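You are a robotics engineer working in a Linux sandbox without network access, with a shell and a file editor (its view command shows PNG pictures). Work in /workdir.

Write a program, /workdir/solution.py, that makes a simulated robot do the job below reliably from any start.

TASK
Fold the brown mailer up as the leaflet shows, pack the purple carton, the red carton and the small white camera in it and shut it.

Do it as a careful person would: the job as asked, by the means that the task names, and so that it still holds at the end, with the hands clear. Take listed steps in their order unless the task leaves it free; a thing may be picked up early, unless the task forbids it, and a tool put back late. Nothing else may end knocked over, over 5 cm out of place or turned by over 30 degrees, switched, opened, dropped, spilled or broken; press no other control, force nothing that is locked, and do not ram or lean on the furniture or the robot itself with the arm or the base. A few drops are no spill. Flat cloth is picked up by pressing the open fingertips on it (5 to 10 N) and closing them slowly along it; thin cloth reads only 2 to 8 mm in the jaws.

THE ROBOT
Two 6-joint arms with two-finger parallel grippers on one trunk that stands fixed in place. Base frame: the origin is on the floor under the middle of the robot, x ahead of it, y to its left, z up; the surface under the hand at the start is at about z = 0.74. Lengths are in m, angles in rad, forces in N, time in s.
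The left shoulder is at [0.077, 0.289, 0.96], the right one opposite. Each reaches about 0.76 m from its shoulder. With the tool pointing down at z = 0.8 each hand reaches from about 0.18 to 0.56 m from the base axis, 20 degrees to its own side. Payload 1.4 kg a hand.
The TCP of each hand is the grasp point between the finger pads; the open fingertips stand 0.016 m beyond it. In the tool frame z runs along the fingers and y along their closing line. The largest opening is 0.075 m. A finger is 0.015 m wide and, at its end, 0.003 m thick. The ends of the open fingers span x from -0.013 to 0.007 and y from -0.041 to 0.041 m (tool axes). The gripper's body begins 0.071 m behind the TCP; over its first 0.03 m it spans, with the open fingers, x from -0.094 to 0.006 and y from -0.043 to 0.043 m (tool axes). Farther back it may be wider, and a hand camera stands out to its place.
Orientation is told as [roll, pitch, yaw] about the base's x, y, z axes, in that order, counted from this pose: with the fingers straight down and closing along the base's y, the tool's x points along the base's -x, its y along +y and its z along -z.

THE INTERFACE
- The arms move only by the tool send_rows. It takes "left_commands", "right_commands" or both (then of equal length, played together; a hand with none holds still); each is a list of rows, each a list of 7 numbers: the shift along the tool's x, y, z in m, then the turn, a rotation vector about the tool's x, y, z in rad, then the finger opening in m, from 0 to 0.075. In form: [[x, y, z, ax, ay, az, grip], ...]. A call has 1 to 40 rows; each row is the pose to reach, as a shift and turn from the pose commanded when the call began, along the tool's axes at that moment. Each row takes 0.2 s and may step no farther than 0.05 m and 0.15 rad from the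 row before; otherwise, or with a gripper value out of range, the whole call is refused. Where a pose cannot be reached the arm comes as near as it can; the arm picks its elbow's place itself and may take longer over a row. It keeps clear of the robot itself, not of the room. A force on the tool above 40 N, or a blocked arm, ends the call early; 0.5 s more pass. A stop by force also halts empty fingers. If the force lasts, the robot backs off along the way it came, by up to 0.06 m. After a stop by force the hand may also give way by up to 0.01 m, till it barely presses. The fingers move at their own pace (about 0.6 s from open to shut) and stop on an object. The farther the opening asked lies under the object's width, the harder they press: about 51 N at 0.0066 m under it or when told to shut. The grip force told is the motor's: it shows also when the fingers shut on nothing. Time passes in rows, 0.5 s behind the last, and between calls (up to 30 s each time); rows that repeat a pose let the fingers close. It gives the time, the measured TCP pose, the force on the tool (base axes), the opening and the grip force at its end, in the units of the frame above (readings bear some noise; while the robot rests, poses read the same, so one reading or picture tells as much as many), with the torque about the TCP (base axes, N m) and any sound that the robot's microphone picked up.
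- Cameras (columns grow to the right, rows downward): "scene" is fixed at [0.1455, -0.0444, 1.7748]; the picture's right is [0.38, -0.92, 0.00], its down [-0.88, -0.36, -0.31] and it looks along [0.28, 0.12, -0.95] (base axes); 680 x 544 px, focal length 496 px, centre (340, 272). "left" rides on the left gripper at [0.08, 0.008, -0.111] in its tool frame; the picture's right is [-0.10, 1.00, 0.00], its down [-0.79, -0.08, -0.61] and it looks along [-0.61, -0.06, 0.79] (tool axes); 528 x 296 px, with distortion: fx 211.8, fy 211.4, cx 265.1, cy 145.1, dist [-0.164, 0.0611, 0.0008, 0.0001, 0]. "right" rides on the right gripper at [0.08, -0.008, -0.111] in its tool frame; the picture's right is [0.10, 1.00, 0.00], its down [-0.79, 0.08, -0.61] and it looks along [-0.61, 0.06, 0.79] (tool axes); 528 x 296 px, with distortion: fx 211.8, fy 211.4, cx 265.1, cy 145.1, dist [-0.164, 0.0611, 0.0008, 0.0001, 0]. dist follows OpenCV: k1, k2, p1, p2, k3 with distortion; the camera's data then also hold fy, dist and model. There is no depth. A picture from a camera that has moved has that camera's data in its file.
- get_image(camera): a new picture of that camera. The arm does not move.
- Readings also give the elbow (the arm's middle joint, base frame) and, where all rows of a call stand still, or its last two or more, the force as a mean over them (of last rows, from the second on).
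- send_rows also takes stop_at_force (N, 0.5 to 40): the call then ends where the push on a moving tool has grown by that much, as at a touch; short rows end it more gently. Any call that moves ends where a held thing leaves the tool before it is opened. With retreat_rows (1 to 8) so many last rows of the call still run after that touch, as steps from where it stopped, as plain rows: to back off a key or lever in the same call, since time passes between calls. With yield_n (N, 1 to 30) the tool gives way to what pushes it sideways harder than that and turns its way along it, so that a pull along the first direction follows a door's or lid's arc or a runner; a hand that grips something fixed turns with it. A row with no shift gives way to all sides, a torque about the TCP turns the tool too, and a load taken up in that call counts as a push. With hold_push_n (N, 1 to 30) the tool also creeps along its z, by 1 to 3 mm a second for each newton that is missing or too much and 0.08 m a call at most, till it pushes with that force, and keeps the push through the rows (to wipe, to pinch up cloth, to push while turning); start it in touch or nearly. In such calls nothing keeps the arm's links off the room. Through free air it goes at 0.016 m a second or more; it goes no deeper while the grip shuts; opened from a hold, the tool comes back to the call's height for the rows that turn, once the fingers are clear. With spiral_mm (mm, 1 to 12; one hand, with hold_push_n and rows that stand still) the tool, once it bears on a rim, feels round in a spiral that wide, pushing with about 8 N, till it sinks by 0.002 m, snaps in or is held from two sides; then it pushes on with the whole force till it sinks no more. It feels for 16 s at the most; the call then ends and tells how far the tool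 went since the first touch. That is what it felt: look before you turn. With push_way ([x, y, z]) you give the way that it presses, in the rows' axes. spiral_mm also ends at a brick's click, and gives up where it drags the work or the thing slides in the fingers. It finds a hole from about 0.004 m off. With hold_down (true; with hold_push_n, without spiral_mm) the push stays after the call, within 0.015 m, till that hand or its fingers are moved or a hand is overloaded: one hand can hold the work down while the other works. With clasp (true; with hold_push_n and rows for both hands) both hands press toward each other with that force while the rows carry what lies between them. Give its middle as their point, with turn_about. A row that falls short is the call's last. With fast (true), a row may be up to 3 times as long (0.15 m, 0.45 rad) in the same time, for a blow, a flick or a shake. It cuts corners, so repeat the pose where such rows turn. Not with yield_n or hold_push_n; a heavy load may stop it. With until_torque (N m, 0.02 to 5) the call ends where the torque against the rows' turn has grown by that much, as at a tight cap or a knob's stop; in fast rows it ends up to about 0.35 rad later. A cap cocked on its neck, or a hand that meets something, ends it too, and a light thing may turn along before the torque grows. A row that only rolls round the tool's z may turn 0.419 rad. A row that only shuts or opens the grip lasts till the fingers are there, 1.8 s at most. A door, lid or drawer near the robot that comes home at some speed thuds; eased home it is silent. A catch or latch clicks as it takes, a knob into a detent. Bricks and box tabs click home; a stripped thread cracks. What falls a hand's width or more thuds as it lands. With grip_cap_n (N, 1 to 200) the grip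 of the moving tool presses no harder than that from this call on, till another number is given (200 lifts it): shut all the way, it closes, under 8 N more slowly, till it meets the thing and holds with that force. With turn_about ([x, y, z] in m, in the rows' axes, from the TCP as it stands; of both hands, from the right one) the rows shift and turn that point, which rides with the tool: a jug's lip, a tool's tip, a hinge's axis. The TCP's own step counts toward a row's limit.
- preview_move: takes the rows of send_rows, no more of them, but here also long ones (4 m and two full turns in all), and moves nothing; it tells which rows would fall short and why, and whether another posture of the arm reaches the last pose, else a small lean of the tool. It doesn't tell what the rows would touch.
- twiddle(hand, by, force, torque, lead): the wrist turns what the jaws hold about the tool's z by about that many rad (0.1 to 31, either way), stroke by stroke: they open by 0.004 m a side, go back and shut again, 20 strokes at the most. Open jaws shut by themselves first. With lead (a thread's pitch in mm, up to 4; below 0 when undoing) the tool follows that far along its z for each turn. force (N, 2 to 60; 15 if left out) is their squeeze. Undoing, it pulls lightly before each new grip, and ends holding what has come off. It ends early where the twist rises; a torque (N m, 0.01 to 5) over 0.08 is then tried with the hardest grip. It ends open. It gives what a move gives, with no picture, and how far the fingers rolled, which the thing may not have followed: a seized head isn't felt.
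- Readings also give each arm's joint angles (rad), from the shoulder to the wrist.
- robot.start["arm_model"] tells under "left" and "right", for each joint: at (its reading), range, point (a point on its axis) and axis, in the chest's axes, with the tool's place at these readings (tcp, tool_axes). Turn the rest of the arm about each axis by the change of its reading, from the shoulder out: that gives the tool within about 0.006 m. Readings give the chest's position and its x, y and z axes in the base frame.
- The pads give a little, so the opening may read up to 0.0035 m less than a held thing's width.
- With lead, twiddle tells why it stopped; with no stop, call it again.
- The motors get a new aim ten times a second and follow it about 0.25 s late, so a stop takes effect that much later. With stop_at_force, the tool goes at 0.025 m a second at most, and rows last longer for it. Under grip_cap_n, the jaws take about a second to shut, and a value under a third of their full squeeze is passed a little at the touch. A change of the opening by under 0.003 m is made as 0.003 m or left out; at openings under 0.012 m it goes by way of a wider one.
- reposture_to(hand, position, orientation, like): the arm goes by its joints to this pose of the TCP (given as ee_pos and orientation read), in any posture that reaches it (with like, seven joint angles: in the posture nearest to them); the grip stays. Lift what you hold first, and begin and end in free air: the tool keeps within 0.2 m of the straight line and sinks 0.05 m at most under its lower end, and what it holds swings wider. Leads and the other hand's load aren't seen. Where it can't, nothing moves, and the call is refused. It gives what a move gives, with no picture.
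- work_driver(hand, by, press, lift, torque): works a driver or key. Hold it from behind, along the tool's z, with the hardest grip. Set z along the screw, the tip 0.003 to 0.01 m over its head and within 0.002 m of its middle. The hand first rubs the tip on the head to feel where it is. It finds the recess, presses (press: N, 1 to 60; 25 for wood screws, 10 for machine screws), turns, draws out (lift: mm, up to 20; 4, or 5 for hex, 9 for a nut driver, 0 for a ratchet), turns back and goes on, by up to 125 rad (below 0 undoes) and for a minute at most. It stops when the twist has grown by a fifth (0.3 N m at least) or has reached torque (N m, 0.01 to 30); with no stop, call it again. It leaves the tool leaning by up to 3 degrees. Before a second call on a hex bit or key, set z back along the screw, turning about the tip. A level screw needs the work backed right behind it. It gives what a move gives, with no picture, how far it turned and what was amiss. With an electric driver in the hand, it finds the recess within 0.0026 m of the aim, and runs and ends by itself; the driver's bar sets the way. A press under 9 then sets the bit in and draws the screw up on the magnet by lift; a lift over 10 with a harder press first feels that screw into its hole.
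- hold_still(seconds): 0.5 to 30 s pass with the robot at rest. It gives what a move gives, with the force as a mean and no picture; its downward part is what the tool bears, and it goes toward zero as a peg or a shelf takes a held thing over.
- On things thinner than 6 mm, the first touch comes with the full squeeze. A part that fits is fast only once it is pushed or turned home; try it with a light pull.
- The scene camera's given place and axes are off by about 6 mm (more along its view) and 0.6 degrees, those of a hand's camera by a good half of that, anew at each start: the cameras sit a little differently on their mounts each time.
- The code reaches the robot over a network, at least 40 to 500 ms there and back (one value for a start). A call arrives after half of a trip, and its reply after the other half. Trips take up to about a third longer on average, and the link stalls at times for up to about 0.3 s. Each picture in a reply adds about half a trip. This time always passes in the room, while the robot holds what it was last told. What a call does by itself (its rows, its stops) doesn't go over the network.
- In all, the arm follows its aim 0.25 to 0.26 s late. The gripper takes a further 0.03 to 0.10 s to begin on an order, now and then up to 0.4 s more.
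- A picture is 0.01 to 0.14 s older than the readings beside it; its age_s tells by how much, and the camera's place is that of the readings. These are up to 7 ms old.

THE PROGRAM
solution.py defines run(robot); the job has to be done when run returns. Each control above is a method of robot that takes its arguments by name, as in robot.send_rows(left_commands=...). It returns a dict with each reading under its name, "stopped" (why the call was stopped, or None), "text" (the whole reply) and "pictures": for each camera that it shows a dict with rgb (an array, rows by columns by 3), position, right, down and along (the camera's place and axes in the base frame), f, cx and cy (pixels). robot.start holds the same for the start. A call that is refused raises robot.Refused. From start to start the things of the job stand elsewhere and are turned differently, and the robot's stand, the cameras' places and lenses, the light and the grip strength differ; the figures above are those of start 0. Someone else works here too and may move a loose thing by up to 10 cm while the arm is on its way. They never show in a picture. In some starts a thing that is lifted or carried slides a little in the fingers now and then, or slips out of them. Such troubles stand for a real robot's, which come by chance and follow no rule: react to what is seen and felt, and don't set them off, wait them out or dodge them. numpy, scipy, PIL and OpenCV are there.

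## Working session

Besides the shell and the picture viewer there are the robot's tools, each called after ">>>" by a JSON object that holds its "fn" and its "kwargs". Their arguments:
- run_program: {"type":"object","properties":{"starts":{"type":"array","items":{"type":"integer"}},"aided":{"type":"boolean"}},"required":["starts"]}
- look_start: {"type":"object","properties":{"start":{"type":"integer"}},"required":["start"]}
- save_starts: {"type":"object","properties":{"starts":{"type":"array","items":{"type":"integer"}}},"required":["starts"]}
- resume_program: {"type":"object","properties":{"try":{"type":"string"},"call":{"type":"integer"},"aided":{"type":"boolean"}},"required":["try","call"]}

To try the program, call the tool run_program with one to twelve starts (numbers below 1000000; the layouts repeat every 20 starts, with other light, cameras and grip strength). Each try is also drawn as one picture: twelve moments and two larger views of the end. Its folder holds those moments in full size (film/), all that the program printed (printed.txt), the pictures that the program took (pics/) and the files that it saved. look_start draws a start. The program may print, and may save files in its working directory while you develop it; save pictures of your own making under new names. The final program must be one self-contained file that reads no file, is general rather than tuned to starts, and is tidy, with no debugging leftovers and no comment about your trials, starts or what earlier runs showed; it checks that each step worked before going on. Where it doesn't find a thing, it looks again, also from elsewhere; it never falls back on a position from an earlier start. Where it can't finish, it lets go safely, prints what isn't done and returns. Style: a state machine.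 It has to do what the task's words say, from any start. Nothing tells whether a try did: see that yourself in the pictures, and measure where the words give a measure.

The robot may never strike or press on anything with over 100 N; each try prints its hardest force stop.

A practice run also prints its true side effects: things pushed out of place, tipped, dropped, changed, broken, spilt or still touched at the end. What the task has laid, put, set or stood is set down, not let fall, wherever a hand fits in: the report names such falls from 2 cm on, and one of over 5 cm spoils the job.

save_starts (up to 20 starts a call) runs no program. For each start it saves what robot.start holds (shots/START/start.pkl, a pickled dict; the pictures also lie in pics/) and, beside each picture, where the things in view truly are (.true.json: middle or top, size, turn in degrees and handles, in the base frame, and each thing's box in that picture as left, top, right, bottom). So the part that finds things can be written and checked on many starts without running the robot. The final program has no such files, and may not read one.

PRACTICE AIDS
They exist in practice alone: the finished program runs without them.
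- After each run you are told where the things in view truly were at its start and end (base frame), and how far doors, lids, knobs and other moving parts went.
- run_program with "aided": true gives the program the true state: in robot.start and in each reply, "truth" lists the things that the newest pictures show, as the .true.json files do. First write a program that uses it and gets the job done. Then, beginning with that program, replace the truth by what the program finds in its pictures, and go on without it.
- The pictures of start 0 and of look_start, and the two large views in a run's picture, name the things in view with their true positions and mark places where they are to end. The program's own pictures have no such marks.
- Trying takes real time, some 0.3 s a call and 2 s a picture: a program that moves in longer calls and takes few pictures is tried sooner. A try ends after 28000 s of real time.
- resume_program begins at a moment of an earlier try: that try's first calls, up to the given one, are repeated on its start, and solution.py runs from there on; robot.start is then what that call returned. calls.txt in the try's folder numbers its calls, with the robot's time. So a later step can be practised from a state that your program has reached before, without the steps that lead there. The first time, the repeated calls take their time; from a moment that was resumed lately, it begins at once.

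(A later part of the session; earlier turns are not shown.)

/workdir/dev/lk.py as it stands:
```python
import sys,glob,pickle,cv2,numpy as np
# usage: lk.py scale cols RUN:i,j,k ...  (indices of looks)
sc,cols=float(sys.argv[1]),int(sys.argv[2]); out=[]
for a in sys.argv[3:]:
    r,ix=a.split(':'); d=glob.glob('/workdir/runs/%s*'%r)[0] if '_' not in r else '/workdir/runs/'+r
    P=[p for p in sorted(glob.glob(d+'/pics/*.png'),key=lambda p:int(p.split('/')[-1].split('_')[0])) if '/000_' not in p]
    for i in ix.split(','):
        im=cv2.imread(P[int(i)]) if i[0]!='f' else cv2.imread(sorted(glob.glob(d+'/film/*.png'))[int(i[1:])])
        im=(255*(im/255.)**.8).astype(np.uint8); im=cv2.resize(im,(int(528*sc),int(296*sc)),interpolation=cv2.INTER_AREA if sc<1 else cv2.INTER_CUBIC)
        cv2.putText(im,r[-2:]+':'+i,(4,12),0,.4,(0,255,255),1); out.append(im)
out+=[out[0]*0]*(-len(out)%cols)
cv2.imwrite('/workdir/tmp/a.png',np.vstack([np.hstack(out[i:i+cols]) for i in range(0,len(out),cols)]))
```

>>> {"fn": "run_program", "kwargs": {"starts": [1010,1011,1012,1013,1014,1015,1016,1017,1018,1019]}}

```text
start 1010: the program ran to its end; ended at 775 s after 482 calls; force stops 0; side effects: none; picture: runs/107_start1010/film.png
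truly, at the start (base frame, m): brown mailer middle [0.421, 0.022, 0.741], turned -91.0 degrees; purple carton middle [0.52, -0.195, 0.748], turned -90.0 degrees; brown mailer inside top [0.425, 0.021, 0.743], turned -91.0 degrees; red carton middle [0.671, -0.187, 0.748], turned -92.0 degrees; small white camera middle [0.561, 0.281, 0.754], turned -73.0 degrees; brown mailer left front ear middle [0.327, 0.15, 0.741], turned to -0.0 degrees (shut 90.0, open 0.0); brown mailer left outer wall middle [0.422, 0.16, 0.741], turned to 0.0 degrees (shut 90.0, open 0.0); brown mailer front wall middle [0.324, 0.023, 0.741], turned to 0.0 degrees (shut 90.0, open 0.0); brown mailer left wall top middle [0.423, 0.199, 0.741], turned to 0.0 degrees (shut 90.0, open 0.0); folded red t-shirt middle [0.353, -0.358, 0.771], turned -89.0 degrees; brown mailer left inner wall middle [0.423, 0.238, 0.741], turned to 0.0 degrees (shut 90.0, open 0.0); folded yellow t-shirt middle [0.351, -0.355, 0.75], turned -91.0 degrees; travel bottle middle [0.495, -0.386, 0.782], turned -90.0 degrees; brown mailer left back ear middle [0.518, 0.148, 0.741], turned to 0.0 degrees (shut 90.0, open 0.0); travel bottle middle [0.495, -0.328, 0.782], turned -65.0 degrees; travel bottle middle [0.553, -0.386, 0.782], turned -65.0 degrees
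truly, at the end (base frame, m): brown mailer right wall top middle [0.403, -0.109, 0.813], turned to 90.2 degrees (shut 90.0, open 0.0); brown mailer left wall top middle [0.412, 0.091, 0.812], turned to 91.0 degrees (shut 90.0, open 0.0); brown mailer right front ear middle [0.369, -0.107, 0.776], turned to 89.6 degrees (shut 90.0, open 0.0); brown mailer right outer wall middle [0.403, -0.112, 0.777], turned to 89.6 degrees (shut 90.0, open 0.0); brown mailer right lid wing middle [0.405, -0.1, 0.784], turned to 91.8 degrees (shut 90.0, open 0.0); brown mailer right inner wall middle [0.404, -0.105, 0.778], turned to 89.2 degrees (shut 90.0, open 0.0); brown mailer left outer wall middle [0.412, 0.095, 0.777], turned to 89.6 degrees (shut 90.0, open 0.0); brown mailer left lid wing middle [0.413, 0.081, 0.784], turned to 93.9 degrees (shut 90.0, open 0.0); brown mailer left inner wall middle [0.412, 0.087, 0.777], turned to 88.4 degrees (shut 90.0, open 0.0); brown mailer lid middle [0.408, -0.009, 0.81], turned to 91.2 degrees (shut 90.0, open 0.0); brown mailer front wall middle [0.346, -0.006, 0.777], turned to 89.3 degrees (shut 90.0, open 0.0); brown mailer tuck flap middle [0.349, -0.006, 0.776], turned to 88.5 degrees (shut 90.0, open 0.0); travel bottle middle [0.495, -0.27, 0.782], turned -115.0 degrees; brown mailer back wall middle [0.469, -0.011, 0.777], turned to 91.0 degrees (shut 90.0, open 0.0); folded red t-shirt middle [0.353, -0.358, 0.771], turned -89.0 degrees; folded yellow t-shirt middle [0.351, -0.355, 0.75], turned -91.0 degrees
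truly, parts that move: brown mailer left front ear turns from 90 (shut) to 0 (open) degrees: -0 at the start, -11.1 to 164.1 on the way, 89.6 at the end; brown mailer left outer wall turns from 90 (shut) to 0 (open) degrees: 0 at the start, -1.7 to 90.5 on the way, 89.6 at the end; brown mailer front wall turns from 90 (shut) to 0 (open) degrees: 0 at the start, 0 to 140.4 on the way, 89.3 at the end; brown mailer left wall top turns from 90 (shut) to 0 (open) degrees: 0 at the start, -0.9 to 92.9 on the way, 91 at the end; brown mailer left inner wall turns from 90 (shut) to 0 (open) degrees: 0 at the start, 0 to 115.6 on the way, 88.4 at the end; brown mailer left back ear turns from 90 (shut) to 0 (open) degrees: 0 at the start, 0 to 172 on the way, 89.6 at the end; brown mailer right front ear turns from 90 (shut) to 0 (open) degrees: -0 at the start, -11.1 to 164.3 on the way, 89.6 at the end; brown mailer right outer wall turns from 90 (shut) to 0 (open) degrees: 0 at the start, 0 to 90.4 on the way, 89.6 at the end
The mailer is folded up, packed and shut.

start 1011: the program ran to its end; ended at 784 s after 488 calls; force stops 0; side effects: none; picture: runs/107_start1011/film.png
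truly, at the start (base frame, m): brown mailer middle [0.369, 0.002, 0.741], turned -92.0 degrees; purple carton middle [0.495, -0.225, 0.748], turned -86.0 degrees; brown mailer inside top [0.373, 0.002, 0.743], turned -92.0 degrees; red carton middle [0.634, -0.232, 0.748], turned -119.0 degrees; small white camera middle [0.483, 0.225, 0.754], turned -85.0 degrees; brown mailer right inner wall middle [0.362, -0.214, 0.741], turned to 0.0 degrees (shut 90.0, open 0.0); brown mailer left front ear middle [0.277, 0.133, 0.741], turned to -0.0 degrees (shut 90.0, open 0.0); brown mailer right wall top middle [0.363, -0.176, 0.741], turned to 0.0 degrees (shut 90.0, open 0.0); brown mailer left outer wall middle [0.373, 0.141, 0.741], turned to 0.0 degrees (shut 90.0, open 0.0); brown mailer left wall top middle [0.375, 0.18, 0.741], turned to 0.0 degrees (shut 90.0, open 0.0); brown mailer right outer wall middle [0.364, -0.137, 0.741], turned to 0.0 degrees (shut 90.0, open 0.0); brown mailer left inner wall middle [0.376, 0.218, 0.741], turned to 0.0 degrees (shut 90.0, open 0.0); brown mailer right front ear middle [0.269, -0.122, 0.741], turned to -0.0 degrees (shut 90.0, open 0.0); brown mailer front wall middle [0.272, 0.005, 0.741], turned to 0.0 degrees (shut 90.0, open 0.0); brown mailer right back ear middle [0.46, -0.129, 0.741], turned to 0.0 degrees (shut 90.0, open 0.0); brown mailer left back ear middle [0.469, 0.126, 0.741], turned to 0.0 degrees (shut 90.0, open 0.0)
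truly, at the end (base frame, m): brown mailer left wall top middle [0.417, 0.097, 0.813], turned to 89.6 degrees (shut 90.0, open 0.0); brown mailer right wall top middle [0.412, -0.104, 0.812], turned to 91.9 degrees (shut 90.0, open 0.0); brown mailer right front ear middle [0.377, -0.103, 0.776], turned to 89.6 degrees (shut 90.0, open 0.0); brown mailer left outer wall middle [0.417, 0.1, 0.777], turned to 89.6 degrees (shut 90.0, open 0.0); brown mailer left lid wing middle [0.418, 0.088, 0.784], turned to 90.2 degrees (shut 90.0, open 0.0); brown mailer right outer wall middle [0.412, -0.107, 0.777], turned to 89.6 degrees (shut 90.0, open 0.0); brown mailer right lid wing middle [0.413, -0.094, 0.784], turned to 93.4 degrees (shut 90.0, open 0.0); brown mailer left inner wall middle [0.417, 0.093, 0.778], turned to 89.8 degrees (shut 90.0, open 0.0); brown mailer right inner wall middle [0.412, -0.1, 0.777], turned to 87.5 degrees (shut 90.0, open 0.0); brown mailer lid middle [0.415, -0.004, 0.81], turned to 91.2 degrees (shut 90.0, open 0.0); brown mailer front wall middle [0.352, -0.002, 0.777], turned to 89.3 degrees (shut 90.0, open 0.0); brown mailer tuck flap middle [0.355, -0.002, 0.776], turned to 88.5 degrees (shut 90.0, open 0.0); brown mailer back wall middle [0.475, -0.005, 0.777], turned to 91.1 degrees (shut 90.0, open 0.0); travel bottle middle [0.495, -0.32, 0.782], turned -115.0 degrees; teal t-shirt middle [0.374, 0.393, 0.775], its own corners (two of the hem, then the upper outer ends) [[0.367, 0.466, 0.746], [0.351, 0.438, 0.745], [0.39, 0.334, 0.748], [0.334, 0.489, 0.745]], the middle of its top edge [0.39, 0.442, 0.788], 20% lying open; folded red t-shirt middle [0.353, -0.408, 0.771], turned -89.0 degrees
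truly, parts that move: brown mailer right inner wall turns from 90 (shut) to 0 (open) degrees: 0 at the start, 0 to 110.4 on the way, 87.5 at the end; brown mailer left front ear turns from 90 (shut) to 0 (open) degrees: -0 at the start, -11.6 to 165 on the way, 89.6 at the end; brown mailer right wall top turns from 90 (shut) to 0 (open) degrees: 0 at the start, -1.9 to 93.5 on the way, 91.9 at the end; brown mailer left outer wall turns from 90 (shut) to 0 (open) degrees: 0 at the start, -0.3 to 90.4 on the way, 89.6 at the end; brown mailer left wall top turns from 90 (shut) to 0 (open) degrees: 0 at the start, -1.5 to 97.9 on the way, 89.6 at the end; brown mailer right outer wall turns from 90 (shut) to 0 (open) degrees: 0 at the start, -2 to 90.5 on the way, 89.6 at the end; brown mailer left inner wall turns from 90 (shut) to 0 (open) degrees: 0 at the start, 0 to 99 on the way, 89.8 at the end; brown mailer right front ear turns from 90 (shut) to 0 (open) degrees: -0 at the start, -11.6 to 164.9 on the way, 89.6 at the end
The mailer is folded up, packed and shut.

start 1012: the program ran to its end; ended at 840 s after 502 calls; force stops 0; side effects: none; picture: runs/107_start1012/film.png
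truly, at the start (base frame, m): brown mailer middle [0.276, 0.034, 0.741], turned -101.0 degrees; purple carton middle [0.47, -0.195, 0.748], turned -90.0 degrees; brown mailer inside top [0.28, 0.034, 0.743], turned -101.0 degrees; red carton middle [0.577, -0.168, 0.748], turned -112.0 degrees; small white camera middle [0.454, 0.241, 0.754], turned -90.0 degrees; brown mailer right wall top middle [0.241, -0.14, 0.741], turned to 0.0 degrees (shut 90.0, open 0.0); brown mailer right back ear middle [0.345, -0.109, 0.741], turned to 0.0 degrees (shut 90.0, open 0.0); brown mailer right outer wall middle [0.249, -0.102, 0.741], turned to 0.0 degrees (shut 90.0, open 0.0); brown mailer right inner wall middle [0.234, -0.178, 0.741], turned to 0.0 degrees (shut 90.0, open 0.0); brown mailer left outer wall middle [0.303, 0.171, 0.741], turned to 0.0 degrees (shut 90.0, open 0.0); brown mailer left wall top middle [0.31, 0.209, 0.741], turned to 0.0 degrees (shut 90.0, open 0.0); travel bottle middle [0.445, -0.27, 0.782], turned -115.0 degrees; brown mailer left back ear middle [0.394, 0.141, 0.741], turned to 0.0 degrees (shut 90.0, open 0.0); brown mailer left front ear middle [0.206, 0.178, 0.741], turned to -0.0 degrees (shut 90.0, open 0.0); brown mailer left inner wall middle [0.317, 0.246, 0.741], turned to 0.0 degrees (shut 90.0, open 0.0); brown mailer right lid wing middle [0.442, -0.119, 0.741], turned to 0.0 degrees (shut 90.0, open 0.0)
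truly, at the end (base frame, m): brown mailer right wall top middle [0.392, -0.089, 0.813], turned to 87.4 degrees (shut 90.0, open 0.0); brown mailer left wall top middle [0.396, 0.111, 0.813], turned to 88.9 degrees (shut 90.0, open 0.0); brown mailer right front ear middle [0.357, -0.089, 0.776], turned to 89.5 degrees (shut 90.0, open 0.0); brown mailer right outer wall middle [0.392, -0.093, 0.777], turned to 89.6 degrees (shut 90.0, open 0.0); brown mailer right lid wing middle [0.393, -0.08, 0.784], turned to 91.9 degrees (shut 90.0, open 0.0); brown mailer right inner wall middle [0.392, -0.086, 0.778], turned to 92.1 degrees (shut 90.0, open 0.0); brown mailer left outer wall middle [0.396, 0.114, 0.777], turned to 89.6 degrees (shut 90.0, open 0.0); brown mailer left lid wing middle [0.397, 0.102, 0.784], turned to 90.5 degrees (shut 90.0, open 0.0); brown mailer left inner wall middle [0.396, 0.107, 0.778], turned to 90.5 degrees (shut 90.0, open 0.0); brown mailer lid middle [0.394, 0.011, 0.81], turned to 91.2 degrees (shut 90.0, open 0.0); brown mailer front wall middle [0.332, 0.012, 0.777], turned to 89.4 degrees (shut 90.0, open 0.0); brown mailer tuck flap middle [0.335, 0.012, 0.776], turned to 88.4 degrees (shut 90.0, open 0.0); travel bottle middle [0.445, -0.27, 0.782], turned -115.0 degrees; brown mailer back wall middle [0.455, 0.009, 0.777], turned to 91.0 degrees (shut 90.0, open 0.0); travel bottle middle [0.503, -0.27, 0.782], turned -90.0 degrees; travel bottle middle [0.445, -0.328, 0.782], turned -65.0 degrees
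truly, parts that move: brown mailer right wall top turns from 90 (shut) to 0 (open) degrees: 0 at the start, -1.2 to 90.7 on the way, 87.4 at the end; brown mailer right back ear turns from 90 (shut) to 0 (open) degrees: 0 at the start, 0 to 172 on the way, 89.6 at the end; brown mailer right outer wall turns from 90 (shut) to 0 (open) degrees: 0 at the start, -2.1 to 90.6 on the way, 89.6 at the end; brown mailer right inner wall turns from 90 (shut) to 0 (open) degrees: 0 at the start, 0 to 127.3 on the way, 92.1 at the end; brown mailer left outer wall turns from 90 (shut) to 0 (open) degrees: 0 at the start, -2.2 to 90.4 on the way, 89.6 at the end; brown mailer left wall top turns from 90 (shut) to 0 (open) degrees: 0 at the start, -0.8 to 97.8 on the way, 88.9 at the end; brown mailer left back ear turns from 90 (shut) to 0 (open) degrees: 0 at the start, 0 to 172 on the way, 89.6 at the end; brown mailer left front ear turns from 90 (shut) to 0 (open) degrees: -0 at the start, -4.3 to 164.9 on the way, 89.5 at the end
The mailer is folded up, packed and shut.

start 1013: the program ran to its end; ended at 847 s after 507 calls; force stops 0; side effects: none; picture: runs/107_start1013/film.png
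truly, at the start (base frame, m): brown mailer middle [0.321, 0.004, 0.741], turned -93.0 degrees; purple carton middle [0.47, -0.195, 0.748], turned -90.0 degrees; brown mailer inside top [0.325, 0.004, 0.743], turned -93.0 degrees; red carton middle [0.61, -0.164, 0.748], turned -67.0 degrees; small white camera middle [0.448, 0.221, 0.754], turned -95.0 degrees; folded red t-shirt middle [0.303, -0.358, 0.771], turned -89.0 degrees; brown mailer left front ear middle [0.233, 0.137, 0.741], turned to -0.0 degrees (shut 90.0, open 0.0); brown mailer left outer wall middle [0.329, 0.143, 0.741], turned to 0.0 degrees (shut 90.0, open 0.0); folded yellow t-shirt middle [0.301, -0.355, 0.75], turned -91.0 degrees; brown mailer front wall middle [0.224, 0.01, 0.741], turned to 0.0 degrees (shut 90.0, open 0.0); brown mailer left wall top middle [0.331, 0.181, 0.741], turned to 0.0 degrees (shut 90.0, open 0.0); brown mailer left inner wall middle [0.334, 0.22, 0.741], turned to 0.0 degrees (shut 90.0, open 0.0); travel bottle middle [0.445, -0.386, 0.782], turned -90.0 degrees; brown mailer left back ear middle [0.424, 0.126, 0.741], turned to 0.0 degrees (shut 90.0, open 0.0); travel bottle middle [0.445, -0.328, 0.782], turned -65.0 degrees; brown mailer back wall middle [0.418, -0.002, 0.741], turned to -0.0 degrees (shut 90.0, open 0.0)
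truly, at the end (base frame, m): brown mailer right wall top middle [0.396, -0.106, 0.813], turned to 89.3 degrees (shut 90.0, open 0.0); brown mailer left wall top middle [0.411, 0.094, 0.812], turned to 90.7 degrees (shut 90.0, open 0.0); brown mailer right front ear middle [0.362, -0.103, 0.776], turned to 89.6 degrees (shut 90.0, open 0.0); brown mailer right outer wall middle [0.396, -0.109, 0.777], turned to 89.6 degrees (shut 90.0, open 0.0); brown mailer right lid wing middle [0.398, -0.096, 0.784], turned to 92.5 degrees (shut 90.0, open 0.0); brown mailer right inner wall middle [0.397, -0.102, 0.778], turned to 90.2 degrees (shut 90.0, open 0.0); brown mailer left outer wall middle [0.411, 0.098, 0.777], turned to 89.6 degrees (shut 90.0, open 0.0); brown mailer left lid wing middle [0.411, 0.086, 0.784], turned to 91.2 degrees (shut 90.0, open 0.0); brown mailer left inner wall middle [0.41, 0.091, 0.777], turned to 88.7 degrees (shut 90.0, open 0.0); brown mailer lid middle [0.404, -0.006, 0.81], turned to 91.2 degrees (shut 90.0, open 0.0); travel bottle middle [0.445, -0.27, 0.782], turned -115.0 degrees; brown mailer front wall middle [0.342, -0.001, 0.777], turned to 89.3 degrees (shut 90.0, open 0.0); brown mailer tuck flap middle [0.345, -0.001, 0.776], turned to 88.5 degrees (shut 90.0, open 0.0); brown mailer back wall middle [0.464, -0.01, 0.777], turned to 91.0 degrees (shut 90.0, open 0.0); travel bottle middle [0.503, -0.27, 0.782], turned -90.0 degrees; travel bottle middle [0.445, -0.328, 0.782], turned -65.0 degrees
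truly, parts that move: brown mailer left front ear turns from 90 (shut) to 0 (open) degrees: -0 at the start, -10.4 to 164.5 on the way, 89.6 at the end; brown mailer left outer wall turns from 90 (shut) to 0 (open) degrees: 0 at the start, -0.3 to 90.5 on the way, 89.6 at the end; brown mailer front wall turns from 90 (shut) to 0 (open) degrees: 0 at the start, 0 to 140 on the way, 89.3 at the end; brown mailer left wall top turns from 90 (shut) to 0 (open) degrees: 0 at the start, -1.3 to 92.5 on the way, 90.7 at the end; brown mailer left inner wall turns from 90 (shut) to 0 (open) degrees: 0 at the start, 0 to 110.9 on the way, 88.7 at the end; brown mailer left back ear turns from 90 (shut) to 0 (open) degrees: 0 at the start, 0 to 172 on the way, 89.6 at the end; brown mailer back wall turns from 90 (shut) to 0 (open) degrees: -0 at the start, -0 to 92.2 on the way, 91 at the end; brown mailer right outer wall turns from 90 (shut) to 0 (open) degrees: 0 at the start, 0 to 90.4 on the way, 89.6 at the end
The mailer is folded up, packed and shut.

start 1014: the program ran to its end; ended at 780 s after 522 calls; force stops 0; side effects: ml camera was dropped, not set down; small white camera was let fall 9 cm into its place; picture: runs/107_start1014/film.png
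truly, at the start (base frame, m): brown mailer middle [0.259, 0.011, 0.741], turned -88.0 degrees; purple carton middle [0.479, -0.221, 0.748], turned -106.0 degrees; brown mailer inside top [0.263, 0.011, 0.743], turned -88.0 degrees; red carton middle [0.624, -0.238, 0.748], turned -109.0 degrees; small white camera middle [0.429, 0.212, 0.754], turned -75.0 degrees; brown mailer left back ear middle [0.35, 0.142, 0.741], turned to 0.0 degrees (shut 90.0, open 0.0); brown mailer right back ear middle [0.359, -0.113, 0.741], turned to 0.0 degrees (shut 90.0, open 0.0); brown mailer left outer wall middle [0.254, 0.15, 0.741], turned to 0.0 degrees (shut 90.0, open 0.0); brown mailer right wall top middle [0.265, -0.167, 0.741], turned to 0.0 degrees (shut 90.0, open 0.0); brown mailer right inner wall middle [0.266, -0.205, 0.741], turned to 0.0 degrees (shut 90.0, open 0.0); brown mailer right outer wall middle [0.263, -0.128, 0.741], turned to 0.0 degrees (shut 90.0, open 0.0); brown mailer left wall top middle [0.252, 0.188, 0.741], turned to 0.0 degrees (shut 90.0, open 0.0); brown mailer back wall middle [0.356, 0.014, 0.741], turned to -0.0 degrees (shut 90.0, open 0.0); travel bottle middle [0.445, -0.32, 0.782], turned -115.0 degrees; brown mailer left inner wall middle [0.251, 0.227, 0.741], turned to 0.0 degrees (shut 90.0, open 0.0); brown mailer right lid wing middle [0.455, -0.101, 0.741], turned to 0.0 degrees (shut 90.0, open 0.0)
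truly, at the end (base frame, m): small white camera middle [0.407, 0.185, 0.754], turned -96.0 degrees; brown mailer left wall top middle [0.422, 0.095, 0.812], turned to 92.4 degrees (shut 90.0, open 0.0); brown mailer right wall top middle [0.402, -0.105, 0.813], turned to 90.0 degrees (shut 90.0, open 0.0); brown mailer right front ear middle [0.368, -0.101, 0.776], turned to 89.6 degrees (shut 90.0, open 0.0); brown mailer left outer wall middle [0.422, 0.098, 0.777], turned to 89.6 degrees (shut 90.0, open 0.0); brown mailer left lid wing middle [0.422, 0.083, 0.784], turned to 97.1 degrees (shut 90.0, open 0.0); brown mailer right outer wall middle [0.401, -0.108, 0.777], turned to 89.6 degrees (shut 90.0, open 0.0); brown mailer right lid wing middle [0.404, -0.096, 0.784], turned to 91.2 degrees (shut 90.0, open 0.0); brown mailer left inner wall middle [0.422, 0.091, 0.777], turned to 87.0 degrees (shut 90.0, open 0.0); brown mailer right inner wall middle [0.402, -0.101, 0.778], turned to 89.4 degrees (shut 90.0, open 0.0); brown mailer lid middle [0.412, -0.005, 0.81], turned to 91.3 degrees (shut 90.0, open 0.0); brown mailer front wall middle [0.35, 0.001, 0.777], turned to 89.4 degrees (shut 90.0, open 0.0); brown mailer tuck flap middle [0.353, 0.001, 0.776], turned to 88.4 degrees (shut 90.0, open 0.0); brown mailer back wall middle [0.473, -0.011, 0.777], turned to 90.9 degrees (shut 90.0, open 0.0); travel bottle middle [0.445, -0.32, 0.782], turned -115.0 degrees; travel bottle middle [0.503, -0.32, 0.782], turned -90.0 degrees
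truly, parts that move: brown mailer left back ear turns from 90 (shut) to 0 (open) degrees: 0 at the start, 0 to 172 on the way, 89.6 at the end; brown mailer right back ear turns from 90 (shut) to 0 (open) degrees: 0 at the start, 0 to 172 on the way, 89.6 at the end; brown mailer left outer wall turns from 90 (shut) to 0 (open) degrees: 0 at the start, 0 to 90.4 on the way, 89.6 at the end; brown mailer right wall top turns from 90 (shut) to 0 (open) degrees: 0 at the start, -0.5 to 92.7 on the way, 90 at the end; brown mailer right inner wall turns from 90 (shut) to 0 (open) degrees: 0 at the start, 0 to 116.3 on the way, 89.4 at the end; brown mailer right outer wall turns from 90 (shut) to 0 (open) degrees: 0 at the start, -2.8 to 90.5 on the way, 89.6 at the end; brown mailer left wall top turns from 90 (shut) to 0 (open) degrees: 0 at the start, -1.7 to 97.9 on the way, 92.4 at the end; brown mailer back wall turns from 90 (shut) to 0 (open) degrees: -0 at the start, -0 to 92.3 on the way, 90.9 at the end
While trying to lay a thing in the mailer: the small white camera has slipped out of the fingers.
The mailer is folded up, packed and shut.

start 1015: the program ran to its end; ended at 853 s after 531 calls; force stops 1, the hardest at 40 N; side effects: none; picture: runs/107_start1015/film.png
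truly, at the start (base frame, m): brown mailer middle [0.322, 0.05, 0.741], turned -83.0 degrees; purple carton middle [0.524, -0.128, 0.748], turned -77.0 degrees; brown mailer inside top [0.326, 0.051, 0.743], turned -83.0 degrees; red carton middle [0.654, -0.136, 0.748], turned -81.0 degrees; small white camera middle [0.489, 0.3, 0.754], turned -80.0 degrees; brown mailer left outer wall middle [0.306, 0.189, 0.741], turned to 0.0 degrees (shut 90.0, open 0.0); brown mailer left front ear middle [0.212, 0.166, 0.741], turned to -0.0 degrees (shut 90.0, open 0.0); brown mailer left wall top middle [0.301, 0.227, 0.741], turned to 0.0 degrees (shut 90.0, open 0.0); brown mailer front wall middle [0.226, 0.039, 0.741], turned to 0.0 degrees (shut 90.0, open 0.0); brown mailer left back ear middle [0.402, 0.189, 0.741], turned to 0.0 degrees (shut 90.0, open 0.0); brown mailer back wall middle [0.419, 0.062, 0.741], turned to -0.0 degrees (shut 90.0, open 0.0); brown mailer left inner wall middle [0.297, 0.265, 0.741], turned to 0.0 degrees (shut 90.0, open 0.0); folded red t-shirt middle [0.353, -0.308, 0.771], turned -89.0 degrees; folded yellow t-shirt middle [0.351, -0.305, 0.75], turned -91.0 degrees; travel bottle middle [0.495, -0.336, 0.782], turned -90.0 degrees; brown mailer left lid wing middle [0.5, 0.191, 0.741], turned to 0.0 degrees (shut 90.0, open 0.0)
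truly, at the end (base frame, m): brown mailer right wall top middle [0.384, -0.098, 0.813], turned to 89.3 degrees (shut 90.0, open 0.0); brown mailer left wall top middle [0.389, 0.103, 0.813], turned to 86.4 degrees (shut 90.0, open 0.0); brown mailer right front ear middle [0.35, -0.097, 0.776], turned to 89.6 degrees (shut 90.0, open 0.0); brown mailer right lid wing middle [0.386, -0.09, 0.784], turned to 90.1 degrees (shut 90.0, open 0.0); brown mailer right outer wall middle [0.384, -0.101, 0.777], turned to 89.6 degrees (shut 90.0, open 0.0); brown mailer right inner wall middle [0.385, -0.094, 0.778], turned to 90.1 degrees (shut 90.0, open 0.0); brown mailer left outer wall middle [0.389, 0.106, 0.777], turned to 89.6 degrees (shut 90.0, open 0.0); brown mailer left lid wing middle [0.39, 0.094, 0.784], turned to 90.5 degrees (shut 90.0, open 0.0); brown mailer left inner wall middle [0.389, 0.099, 0.778], turned to 93.0 degrees (shut 90.0, open 0.0); brown mailer lid middle [0.387, 0.002, 0.81], turned to 91.2 degrees (shut 90.0, open 0.0); brown mailer front wall middle [0.325, 0.004, 0.777], turned to 89.4 degrees (shut 90.0, open 0.0); brown mailer tuck flap middle [0.328, 0.004, 0.776], turned to 88.4 degrees (shut 90.0, open 0.0); folded red t-shirt middle [0.353, -0.308, 0.771], turned -89.0 degrees; travel bottle middle [0.495, -0.22, 0.782], turned -115.0 degrees; folded yellow t-shirt middle [0.351, -0.305, 0.75], turned -91.0 degrees; brown mailer back wall middle [0.448, 0.001, 0.777], turned to 91.0 degrees (shut 90.0, open 0.0)
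truly, parts that move: brown mailer left outer wall turns from 90 (shut) to 0 (open) degrees: 0 at the start, -0.2 to 90.5 on the way, 89.6 at the end; brown mailer left front ear turns from 90 (shut) to 0 (open) degrees: -0 at the start, -8.1 to 164.1 on the way, 89.6 at the end; brown mailer left wall top turns from 90 (shut) to 0 (open) degrees: 0 at the start, -1 to 90.6 on the way, 86.4 at the end; brown mailer front wall turns from 90 (shut) to 0 (open) degrees: 0 at the start, 0 to 138.9 on the way, 89.4 at the end; brown mailer left back ear turns from 90 (shut) to 0 (open) degrees: 0 at the start, 0 to 172 on the way, 89.6 at the end; brown mailer back wall turns from 90 (shut) to 0 (open) degrees: -0 at the start, -0 to 92.2 on the way, 91 at the end; brown mailer left inner wall turns from 90 (shut) to 0 (open) degrees: 0 at the start, 0 to 120.7 on the way, 93 at the end; brown mailer left lid wing turns from 90 (shut) to 0 (open) degrees: 0 at the start, -4.9 to 172 on the way, 90.5 at the end
The mailer is folded up, packed and shut.

start 1016: the program ran to its end; ended at 1142 s after 547 calls; force stops 0; side effects: co bottle0 tipped; co bottle0 was pushed out of place; picture: runs/107_start1016/film.png
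truly, at the start (base frame, m): brown mailer middle [0.357, 0.079, 0.741], turned -91.0 degrees; purple carton middle [0.481, -0.14, 0.748], turned -76.0 degrees; brown mailer inside top [0.361, 0.079, 0.743], turned -91.0 degrees; red carton middle [0.599, -0.141, 0.748], turned -76.0 degrees; small white camera middle [0.5, 0.323, 0.754], turned -99.0 degrees; brown mailer left outer wall middle [0.36, 0.218, 0.741], turned to 0.0 degrees (shut 90.0, open 0.0); brown mailer left wall top middle [0.361, 0.257, 0.741], turned to 0.0 degrees (shut 90.0, open 0.0); brown mailer left front ear middle [0.265, 0.209, 0.741], turned to -0.0 degrees (shut 90.0, open 0.0); brown mailer left inner wall middle [0.362, 0.295, 0.741], turned to 0.0 degrees (shut 90.0, open 0.0); brown mailer left back ear middle [0.456, 0.204, 0.741], turned to 0.0 degrees (shut 90.0, open 0.0); brown mailer front wall middle [0.26, 0.082, 0.741], turned to 0.0 degrees (shut 90.0, open 0.0); folded red t-shirt middle [0.303, -0.308, 0.771], turned -89.0 degrees; brown mailer back wall middle [0.454, 0.077, 0.741], turned to -0.0 degrees (shut 90.0, open 0.0); folded yellow t-shirt middle [0.301, -0.305, 0.75], turned -91.0 degrees; travel bottle middle [0.445, -0.336, 0.782], turned -90.0 degrees; brown mailer left lid wing middle [0.553, 0.193, 0.741], turned to 0.0 degrees (shut 90.0, open 0.0)
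truly, at the end (base frame, m): brown mailer right wall top middle [0.406, -0.101, 0.813], turned to 88.7 degrees (shut 90.0, open 0.0); brown mailer left wall top middle [0.409, 0.099, 0.813], turned to 77.8 degrees (shut 90.0, open 0.0); brown mailer right front ear middle [0.372, -0.101, 0.776], turned to 89.5 degrees (shut 90.0, open 0.0); brown mailer right outer wall middle [0.406, -0.104, 0.777], turned to 89.6 degrees (shut 90.0, open 0.0); brown mailer right lid wing middle [0.408, -0.093, 0.784], turned to 90.4 degrees (shut 90.0, open 0.0); brown mailer right inner wall middle [0.407, -0.097, 0.778], turned to 90.7 degrees (shut 90.0, open 0.0); brown mailer left outer wall middle [0.409, 0.103, 0.777], turned to 89.7 degrees (shut 90.0, open 0.0); brown mailer left inner wall middle [0.409, 0.096, 0.779], turned to 101.4 degrees (shut 90.0, open 0.0); brown mailer lid middle [0.408, -0.001, 0.81], turned to 91.2 degrees (shut 90.0, open 0.0); travel bottle middle [0.445, -0.278, 0.782], turned -65.0 degrees; brown mailer front wall middle [0.346, 0.0, 0.777], turned to 89.3 degrees (shut 90.0, open 0.0); brown mailer tuck flap middle [0.349, 0.0, 0.776], turned to 88.5 degrees (shut 90.0, open 0.0); travel bottle middle [0.504, -0.219, 0.782], turned -90.0 degrees; travel bottle middle [0.477, -0.248, 0.754], turned -103.0 degrees; folded red t-shirt middle [0.303, -0.308, 0.771], turned -89.0 degrees; folded yellow t-shirt middle [0.301, -0.305, 0.75], turned -91.0 degrees
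truly, parts that move: brown mailer left outer wall turns from 90 (shut) to 0 (open) degrees: 0 at the start, -0.5 to 90.5 on the way, 89.7 at the end; brown mailer left wall top turns from 90 (shut) to 0 (open) degrees: 0 at the start, -2.4 to 83 on the way, 77.8 at the end; brown mailer left front ear turns from 90 (shut) to 0 (open) degrees: -0 at the start, -9.7 to 163.5 on the way, 89.6 at the end; brown mailer left inner wall turns from 90 (shut) to 0 (open) degrees: 0 at the start, 0 to 114.4 on the way, 101.4 at the end; brown mailer left back ear turns from 90 (shut) to 0 (open) degrees: 0 at the start, 0 to 172 on the way, 89.6 at the end; brown mailer front wall turns from 90 (shut) to 0 (open) degrees: 0 at the start, 0 to 139.7 on the way, 89.3 at the end; brown mailer back wall turns from 90 (shut) to 0 (open) degrees: -0 at the start, -0 to 92.2 on the way, 91 at the end; brown mailer left lid wing turns from 90 (shut) to 0 (open) degrees: 0 at the start, -1.5 to 172 on the way, 92.9 at the end
The mailer is folded up, packed and shut.

start 1017: the program ran to its end; ended at 917 s after 534 calls; force stops 0; side effects: none; picture: runs/107_start1017/film.png
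truly, at the start (base frame, m): brown mailer middle [0.34, 0.06, 0.741], turned -99.0 degrees; purple carton middle [0.474, -0.17, 0.748], turned -87.0 degrees; brown mailer inside top [0.344, 0.059, 0.743], turned -99.0 degrees; red carton middle [0.587, -0.169, 0.748], turned -86.0 degrees; small white camera middle [0.489, 0.29, 0.754], turned -110.0 degrees; folded red t-shirt middle [0.303, -0.358, 0.771], turned -89.0 degrees; travel bottle middle [0.445, -0.386, 0.782], turned -90.0 degrees; brown mailer left front ear middle [0.266, 0.201, 0.741], turned to -0.0 degrees (shut 90.0, open 0.0); brown mailer left outer wall middle [0.362, 0.197, 0.741], turned to 0.0 degrees (shut 90.0, open 0.0); folded yellow t-shirt middle [0.301, -0.355, 0.75], turned -91.0 degrees; brown mailer front wall middle [0.244, 0.075, 0.741], turned to 0.0 degrees (shut 90.0, open 0.0); brown mailer left wall top middle [0.368, 0.235, 0.741], turned to 0.0 degrees (shut 90.0, open 0.0); travel bottle middle [0.503, -0.386, 0.782], turned -65.0 degrees; travel bottle middle [0.445, -0.328, 0.782], turned -65.0 degrees; brown mailer left inner wall middle [0.374, 0.273, 0.741], turned to 0.0 degrees (shut 90.0, open 0.0); brown mailer left back ear middle [0.455, 0.17, 0.741], turned to 0.0 degrees (shut 90.0, open 0.0)
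truly, at the end (base frame, m): brown mailer middle [0.398, 0.008, 0.741], turned -94.0 degrees; brown mailer left wall top middle [0.406, 0.108, 0.812], turned to 91.2 degrees (shut 90.0, open 0.0); brown mailer right wall top middle [0.391, -0.091, 0.813], turned to 88.6 degrees (shut 90.0, open 0.0); brown mailer right front ear middle [0.357, -0.089, 0.776], turned to 89.5 degrees (shut 90.0, open 0.0); brown mailer left outer wall middle [0.406, 0.112, 0.777], turned to 89.6 degrees (shut 90.0, open 0.0); brown mailer left lid wing middle [0.406, 0.1, 0.784], turned to 90.4 degrees (shut 90.0, open 0.0); brown mailer right outer wall middle [0.391, -0.095, 0.777], turned to 89.6 degrees (shut 90.0, open 0.0); brown mailer left inner wall middle [0.405, 0.105, 0.777], turned to 88.3 degrees (shut 90.0, open 0.0); brown mailer right lid wing middle [0.393, -0.082, 0.784], turned to 92.0 degrees (shut 90.0, open 0.0); brown mailer right inner wall middle [0.392, -0.088, 0.778], turned to 90.8 degrees (shut 90.0, open 0.0); brown mailer lid middle [0.399, 0.008, 0.81], turned to 91.2 degrees (shut 90.0, open 0.0); brown mailer front wall middle [0.337, 0.013, 0.777], turned to 89.3 degrees (shut 90.0, open 0.0); brown mailer tuck flap middle [0.34, 0.013, 0.776], turned to 88.4 degrees (shut 90.0, open 0.0); travel bottle middle [0.445, -0.27, 0.782], turned -115.0 degrees; brown mailer back wall middle [0.459, 0.004, 0.777], turned to 91.0 degrees (shut 90.0, open 0.0); travel bottle middle [0.503, -0.27, 0.782], turned -90.0 degrees
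truly, parts that move: brown mailer left front ear turns from 90 (shut) to 0 (open) degrees: -0 at the start, -10.3 to 164.9 on the way, 89.5 at the end; brown mailer left outer wall turns from 90 (shut) to 0 (open) degrees: 0 at the start, -2.6 to 90.6 on the way, 89.6 at the end; brown mailer front wall turns from 90 (shut) to 0 (open) degrees: 0 at the start, 0 to 140 on the way, 89.3 at the end; brown mailer left wall top turns from 90 (shut) to 0 (open) degrees: 0 at the start, -0.4 to 93.3 on the way, 91.2 at the end; brown mailer left inner wall turns from 90 (shut) to 0 (open) degrees: 0 at the start, 0 to 121.6 on the way, 88.3 at the end; brown mailer left back ear turns from 90 (shut) to 0 (open) degrees: 0 at the start, 0 to 172 on the way, 89.6 at the end; brown mailer right wall top turns from 90 (shut) to 0 (open) degrees: 0 at the start, -1.6 to 97.9 on the way, 88.6 at the end; brown mailer right inner wall turns from 90 (shut) to 0 (open) degrees: 0 at the start, 0 to 107.7 on the way, 90.8 at the end
The mailer is folded up, packed and shut.

start 1018: the program ran to its end; ended at 929 s after 616 calls; force stops 0; side effects: none; picture: runs/107_start1018/film.png
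truly, at the start (base frame, m): brown mailer middle [0.331, 0.048, 0.741], turned -103.0 degrees; purple carton middle [0.534, -0.193, 0.748], turned -85.0 degrees; brown mailer inside top [0.335, 0.047, 0.743], turned -103.0 degrees; red carton middle [0.655, -0.176, 0.748], turned -56.0 degrees; small white camera middle [0.554, 0.25, 0.754], turned -124.0 degrees; folded red t-shirt middle [0.353, -0.358, 0.771], turned -89.0 degrees; brown mailer left front ear middle [0.267, 0.194, 0.741], turned to -0.0 degrees (shut 90.0, open 0.0); brown mailer left outer wall middle [0.363, 0.183, 0.741], turned to 0.0 degrees (shut 90.0, open 0.0); folded yellow t-shirt middle [0.351, -0.355, 0.75], turned -91.0 degrees; brown mailer left wall top middle [0.371, 0.221, 0.741], turned to 0.0 degrees (shut 90.0, open 0.0); brown mailer front wall middle [0.237, 0.07, 0.741], turned to 0.0 degrees (shut 90.0, open 0.0); brown mailer left inner wall middle [0.38, 0.258, 0.741], turned to 0.0 degrees (shut 90.0, open 0.0); brown mailer left back ear middle [0.453, 0.15, 0.741], turned to 0.0 degrees (shut 90.0, open 0.0); brown mailer back wall middle [0.426, 0.026, 0.741], turned to -0.0 degrees (shut 90.0, open 0.0); travel bottle middle [0.495, -0.386, 0.782], turned -90.0 degrees; travel bottle middle [0.495, -0.328, 0.782], turned -65.0 degrees
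truly, at the end (base frame, m): brown mailer right wall top middle [0.394, -0.106, 0.813], turned to 88.8 degrees (shut 90.0, open 0.0); brown mailer left wall top middle [0.408, 0.094, 0.813], turned to 89.7 degrees (shut 90.0, open 0.0); brown mailer right outer wall middle [0.394, -0.109, 0.777], turned to 89.6 degrees (shut 90.0, open 0.0); brown mailer right lid wing middle [0.396, -0.097, 0.784], turned to 91.3 degrees (shut 90.0, open 0.0); brown mailer right inner wall middle [0.395, -0.102, 0.778], turned to 90.7 degrees (shut 90.0, open 0.0); brown mailer left outer wall middle [0.408, 0.098, 0.777], turned to 89.6 degrees (shut 90.0, open 0.0); brown mailer left lid wing middle [0.409, 0.085, 0.784], turned to 91.5 degrees (shut 90.0, open 0.0); brown mailer left inner wall middle [0.408, 0.09, 0.778], turned to 89.8 degrees (shut 90.0, open 0.0); brown mailer lid middle [0.402, -0.006, 0.81], turned to 91.2 degrees (shut 90.0, open 0.0); brown mailer front wall middle [0.339, -0.001, 0.777], turned to 89.3 degrees (shut 90.0, open 0.0); brown mailer tuck flap middle [0.342, -0.002, 0.776], turned to 88.4 degrees (shut 90.0, open 0.0); travel bottle middle [0.495, -0.27, 0.782], turned -115.0 degrees; brown mailer back wall middle [0.462, -0.01, 0.777], turned to 91.0 degrees (shut 90.0, open 0.0); folded red t-shirt middle [0.353, -0.358, 0.771], turned -89.0 degrees; folded yellow t-shirt middle [0.351, -0.355, 0.75], turned -91.0 degrees; travel bottle middle [0.495, -0.328, 0.782], turned -65.0 degrees
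truly, parts that move: brown mailer left front ear turns from 90 (shut) to 0 (open) degrees: -0 at the start, -7.2 to 165.2 on the way, 89.6 at the end; brown mailer left outer wall turns from 90 (shut) to 0 (open) degrees: 0 at the start, -0.7 to 90.5 on the way, 89.6 at the end; brown mailer left wall top turns from 90 (shut) to 0 (open) degrees: 0 at the start, -0.4 to 92.7 on the way, 89.7 at the end; brown mailer front wall turns from 90 (shut) to 0 (open) degrees: 0 at the start, 0 to 138.5 on the way, 89.3 at the end; brown mailer left inner wall turns from 90 (shut) to 0 (open) degrees: 0 at the start, 0 to 112.5 on the way, 89.8 at the end; brown mailer left back ear turns from 90 (shut) to 0 (open) degrees: 0 at the start, 0 to 172 on the way, 89.6 at the end; brown mailer back wall turns from 90 (shut) to 0 (open) degrees: -0 at the start, -0 to 92.2 on the way, 91 at the end; brown mailer right wall top turns from 90 (shut) to 0 (open) degrees: 0 at the start, -0.3 to 97.7 on the way, 88.8 at the end
The mailer is folded up, packed and shut.

start 1019: the program ran to its end; ended at 1013 s after 529 calls; force stops 0; side effects: none; picture: runs/107_start1019/film.png
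truly, at the start (base frame, m): brown mailer middle [0.269, 0.058, 0.741], turned -73.0 degrees; purple carton middle [0.475, -0.112, 0.748], turned -65.0 degrees; brown mailer inside top [0.273, 0.059, 0.743], turned -73.0 degrees; red carton middle [0.609, -0.111, 0.748], turned -96.0 degrees; small white camera middle [0.472, 0.323, 0.754], turned -99.0 degrees; brown mailer left back ear middle [0.322, 0.208, 0.741], turned to 0.0 degrees (shut 90.0, open 0.0); brown mailer left lid wing middle [0.418, 0.228, 0.741], turned to 0.0 degrees (shut 90.0, open 0.0); brown mailer back wall middle [0.362, 0.087, 0.741], turned to -0.0 degrees (shut 90.0, open 0.0); brown mailer lid middle [0.453, 0.115, 0.741], turned to -0.0 degrees (shut 90.0, open 0.0); folded red t-shirt middle [0.303, -0.308, 0.771], turned -89.0 degrees; brown mailer left outer wall middle [0.228, 0.19, 0.741], turned to 0.0 degrees (shut 90.0, open 0.0); brown mailer left wall top middle [0.216, 0.227, 0.741], turned to 0.0 degrees (shut 90.0, open 0.0); folded yellow t-shirt middle [0.301, -0.305, 0.75], turned -91.0 degrees; brown mailer left inner wall middle [0.205, 0.264, 0.741], turned to 0.0 degrees (shut 90.0, open 0.0); brown mailer tuck flap middle [0.54, 0.142, 0.741], turned to -0.0 degrees (shut 90.0, open 0.0); travel bottle middle [0.445, -0.336, 0.782], turned -90.0 degrees
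truly, at the end (base frame, m): brown mailer right wall top middle [0.384, -0.103, 0.812], turned to 92.2 degrees (shut 90.0, open 0.0); brown mailer left wall top middle [0.391, 0.097, 0.813], turned to 90.0 degrees (shut 90.0, open 0.0); brown mailer right front ear middle [0.35, -0.101, 0.776], turned to 89.5 degrees (shut 90.0, open 0.0); brown mailer right outer wall middle [0.384, -0.106, 0.777], turned to 89.6 degrees (shut 90.0, open 0.0); brown mailer right lid wing middle [0.385, -0.094, 0.784], turned to 91.5 degrees (shut 90.0, open 0.0); brown mailer right inner wall middle [0.384, -0.099, 0.777], turned to 87.2 degrees (shut 90.0, open 0.0); brown mailer left outer wall middle [0.391, 0.101, 0.777], turned to 89.6 degrees (shut 90.0, open 0.0); brown mailer left lid wing middle [0.392, 0.088, 0.784], turned to 92.4 degrees (shut 90.0, open 0.0); brown mailer left inner wall middle [0.391, 0.094, 0.778], turned to 89.4 degrees (shut 90.0, open 0.0); travel bottle middle [0.445, -0.22, 0.782], turned -115.0 degrees; brown mailer lid middle [0.388, -0.003, 0.81], turned to 91.2 degrees (shut 90.0, open 0.0); brown mailer front wall middle [0.326, 0.0, 0.777], turned to 89.3 degrees (shut 90.0, open 0.0); brown mailer tuck flap middle [0.329, -0.001, 0.776], turned to 88.4 degrees (shut 90.0, open 0.0); folded red t-shirt middle [0.303, -0.308, 0.771], turned -89.0 degrees; travel bottle middle [0.445, -0.278, 0.782], turned -65.0 degrees; folded yellow t-shirt middle [0.301, -0.305, 0.75], turned -91.0 degrees
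truly, parts that move: brown mailer left back ear turns from 90 (shut) to 0 (open) degrees: 0 at the start, 0 to 172 on the way, 89.6 at the end; brown mailer left lid wing turns from 90 (shut) to 0 (open) degrees: 0 at the start, -3.3 to 172 on the way, 92.4 at the end; brown mailer back wall turns from 90 (shut) to 0 (open) degrees: -0 at the start, -0 to 92.3 on the way, 91 at the end; brown mailer lid turns from 90 (shut) to 0 (open) degrees: -0 at the start, -9.8 to 91.2 on the way, 91.2 at the end; brown mailer left outer wall turns from 90 (shut) to 0 (open) degrees: 0 at the start, -2.9 to 90.5 on the way, 89.6 at the end; brown mailer left wall top turns from 90 (shut) to 0 (open) degrees: 0 at the start, -0.8 to 93.7 on the way, 90 at the end; brown mailer left inner wall turns from 90 (shut) to 0 (open) degrees: 0 at the start, 0 to 115.9 on the way, 89.4 at the end; brown mailer tuck flap turns from 90 (shut) to 0 (open) degrees: -0 at the start, -0 to 130.7 on the way, 88.4 at the end
The mailer is folded up, packed and shut.
```

```bash
cd /workdir && cat src/d_things.py && ls runs/107_start1014/pics | grep png | tail -14 | paste -sd' ' && python3 dev/lk.py 0.62 4 107_start1014:-14,-13,-12,-11,-10,-9,-8,-7,-6,-5,-4,-3; grep -n -v -E "^[0-9]+ [0-9.]+ s [a-z_]+$" runs/107_start1014/calls.txt | tail -4 | cut -c1-200
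```

```text
# ---------------------------------------------------------------- seeing the things

class Thing(NamedTuple):
    name: str
    side: str           # the hand that takes it
    size: Sequence      # length, width and height in mm
    floor: float        # the height it is set down at
    warmth: Sequence    # the range of its colour, counted from the table's
    yellow: Sequence


THINGS = [Thing("purple carton", "right", (75, 48, 16), CARD, (0.28, 9), (-9, -0.35)),
          Thing("red carton", "right", (75, 48, 16), CARD + 16, (0.42, 9), (-0.05, 9)),
          Thing("small white camera", "left", (62, 52, 28), CARD, (-0.1, 0.3), (-0.9, -0.27))]
CUBE = np.array(list(product((-0.5, 0.5), (-0.5, 0.5), (0, 1))))


def likeness(view, thing, ground):
    """How much each pixel has a thing's colour, from 0 to 1; ground is points of which a good part show the bare table."""
    pixels = view.project(ground)
    warmth, yellow = (sample(image, pixels[view.shows(pixels)]) for image in (view.warmth, view.yellow))
    table = (yellow > np.percentile(yellow, 50))
    table &= warmth <= np.median(warmth[table])
    result = 1
    for image, values, (low, high) in ((view.warmth, warmth, thing.warmth), (view.yellow, yellow, thing.yellow)):
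        image = image - np.median(values[table])
        result = result * np.clip(np.minimum(image - low, high - image) / 0.16 + 0.5, 0, 1)
    return result


def outline_match(view, like, thing, place, margin):
    """How well a thing's outline at this place divides its colour from the rest of the picture, up to 1."""
    hull = cv2.convexHull(np.float32(view.project(carry(place, CUBE * thing.size * MM))))[:, 0]
    sides, middle = np.roll(hull, -1, axis=0) - hull, hull.mean(axis=0)
    rim = hull + sides * np.linspace(0.1, 0.9, 9)[:, None, None] - middle
    pixels = middle + rim * np.array([0.5, 1 - margin, 1 + margin])[:, None, None, None]
    core, inside, outside = sample(like, pixels)
    match = np.where(view.shows(pixels).all(axis=0), (0.3 * core + 0.7 * inside) - outside, 0.35)
    return np.average(match.mean(axis=0), weights=np.linalg.norm(sides, axis=1) + 1e-6)


def search_thing(view, thing, xs, ys, allowed):
    """The likeliest pose of a thing on the allowed part of a grid on the table, and how well it matches."""
    like = likeness(view, thing, grid(xs[xs > 0.3], ys))
    pixels = view.project(grid(xs, ys, thing.size[2] / 2 * MM))
    above = sample(like, pixels) * view.shows(pixels)
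    spots = allowed * (cv2.GaussianBlur(above, (0, 0), 4) - cv2.GaussianBlur(above, (0, 0), 10))
    peaks = np.argwhere((spots == cv2.dilate(spots, np.ones((7, 7)))) & (spots > 0.05))

    def score(values, margin):
        return outline_match(view, like, thing, on_table(*values), margin) - 0.08 * np.sin(values[2]) ** 4

    found = [(0, None)]
    for i, j in sorted(peaks, key=lambda peak: -spots[tuple(peak)])[:5]:
        for yaw in np.radians([-60, -20, 20, 60]):
            values = (xs[i], ys[j], yaw)
            for size, margin in ((4, 0.3), (2, 0.15), (0.7, 0.08)):
                values = climb(score, values, size * np.array([MM, MM, 2 * DEG]), margin)
            found.append((score(values, 0.12), on_table(*values[:2], np.arctan(np.tan(values[2])))))
    return max(found, key=lambda option: option[0])[::-1]
499_right.png 501_right.png 505_left.png 507_left.png 508_left.png 509_left.png 518_left.png 520_left.png 522_left.png 532_right.png 539_left.png 541_left.png 570_left.png 573_left.png
```

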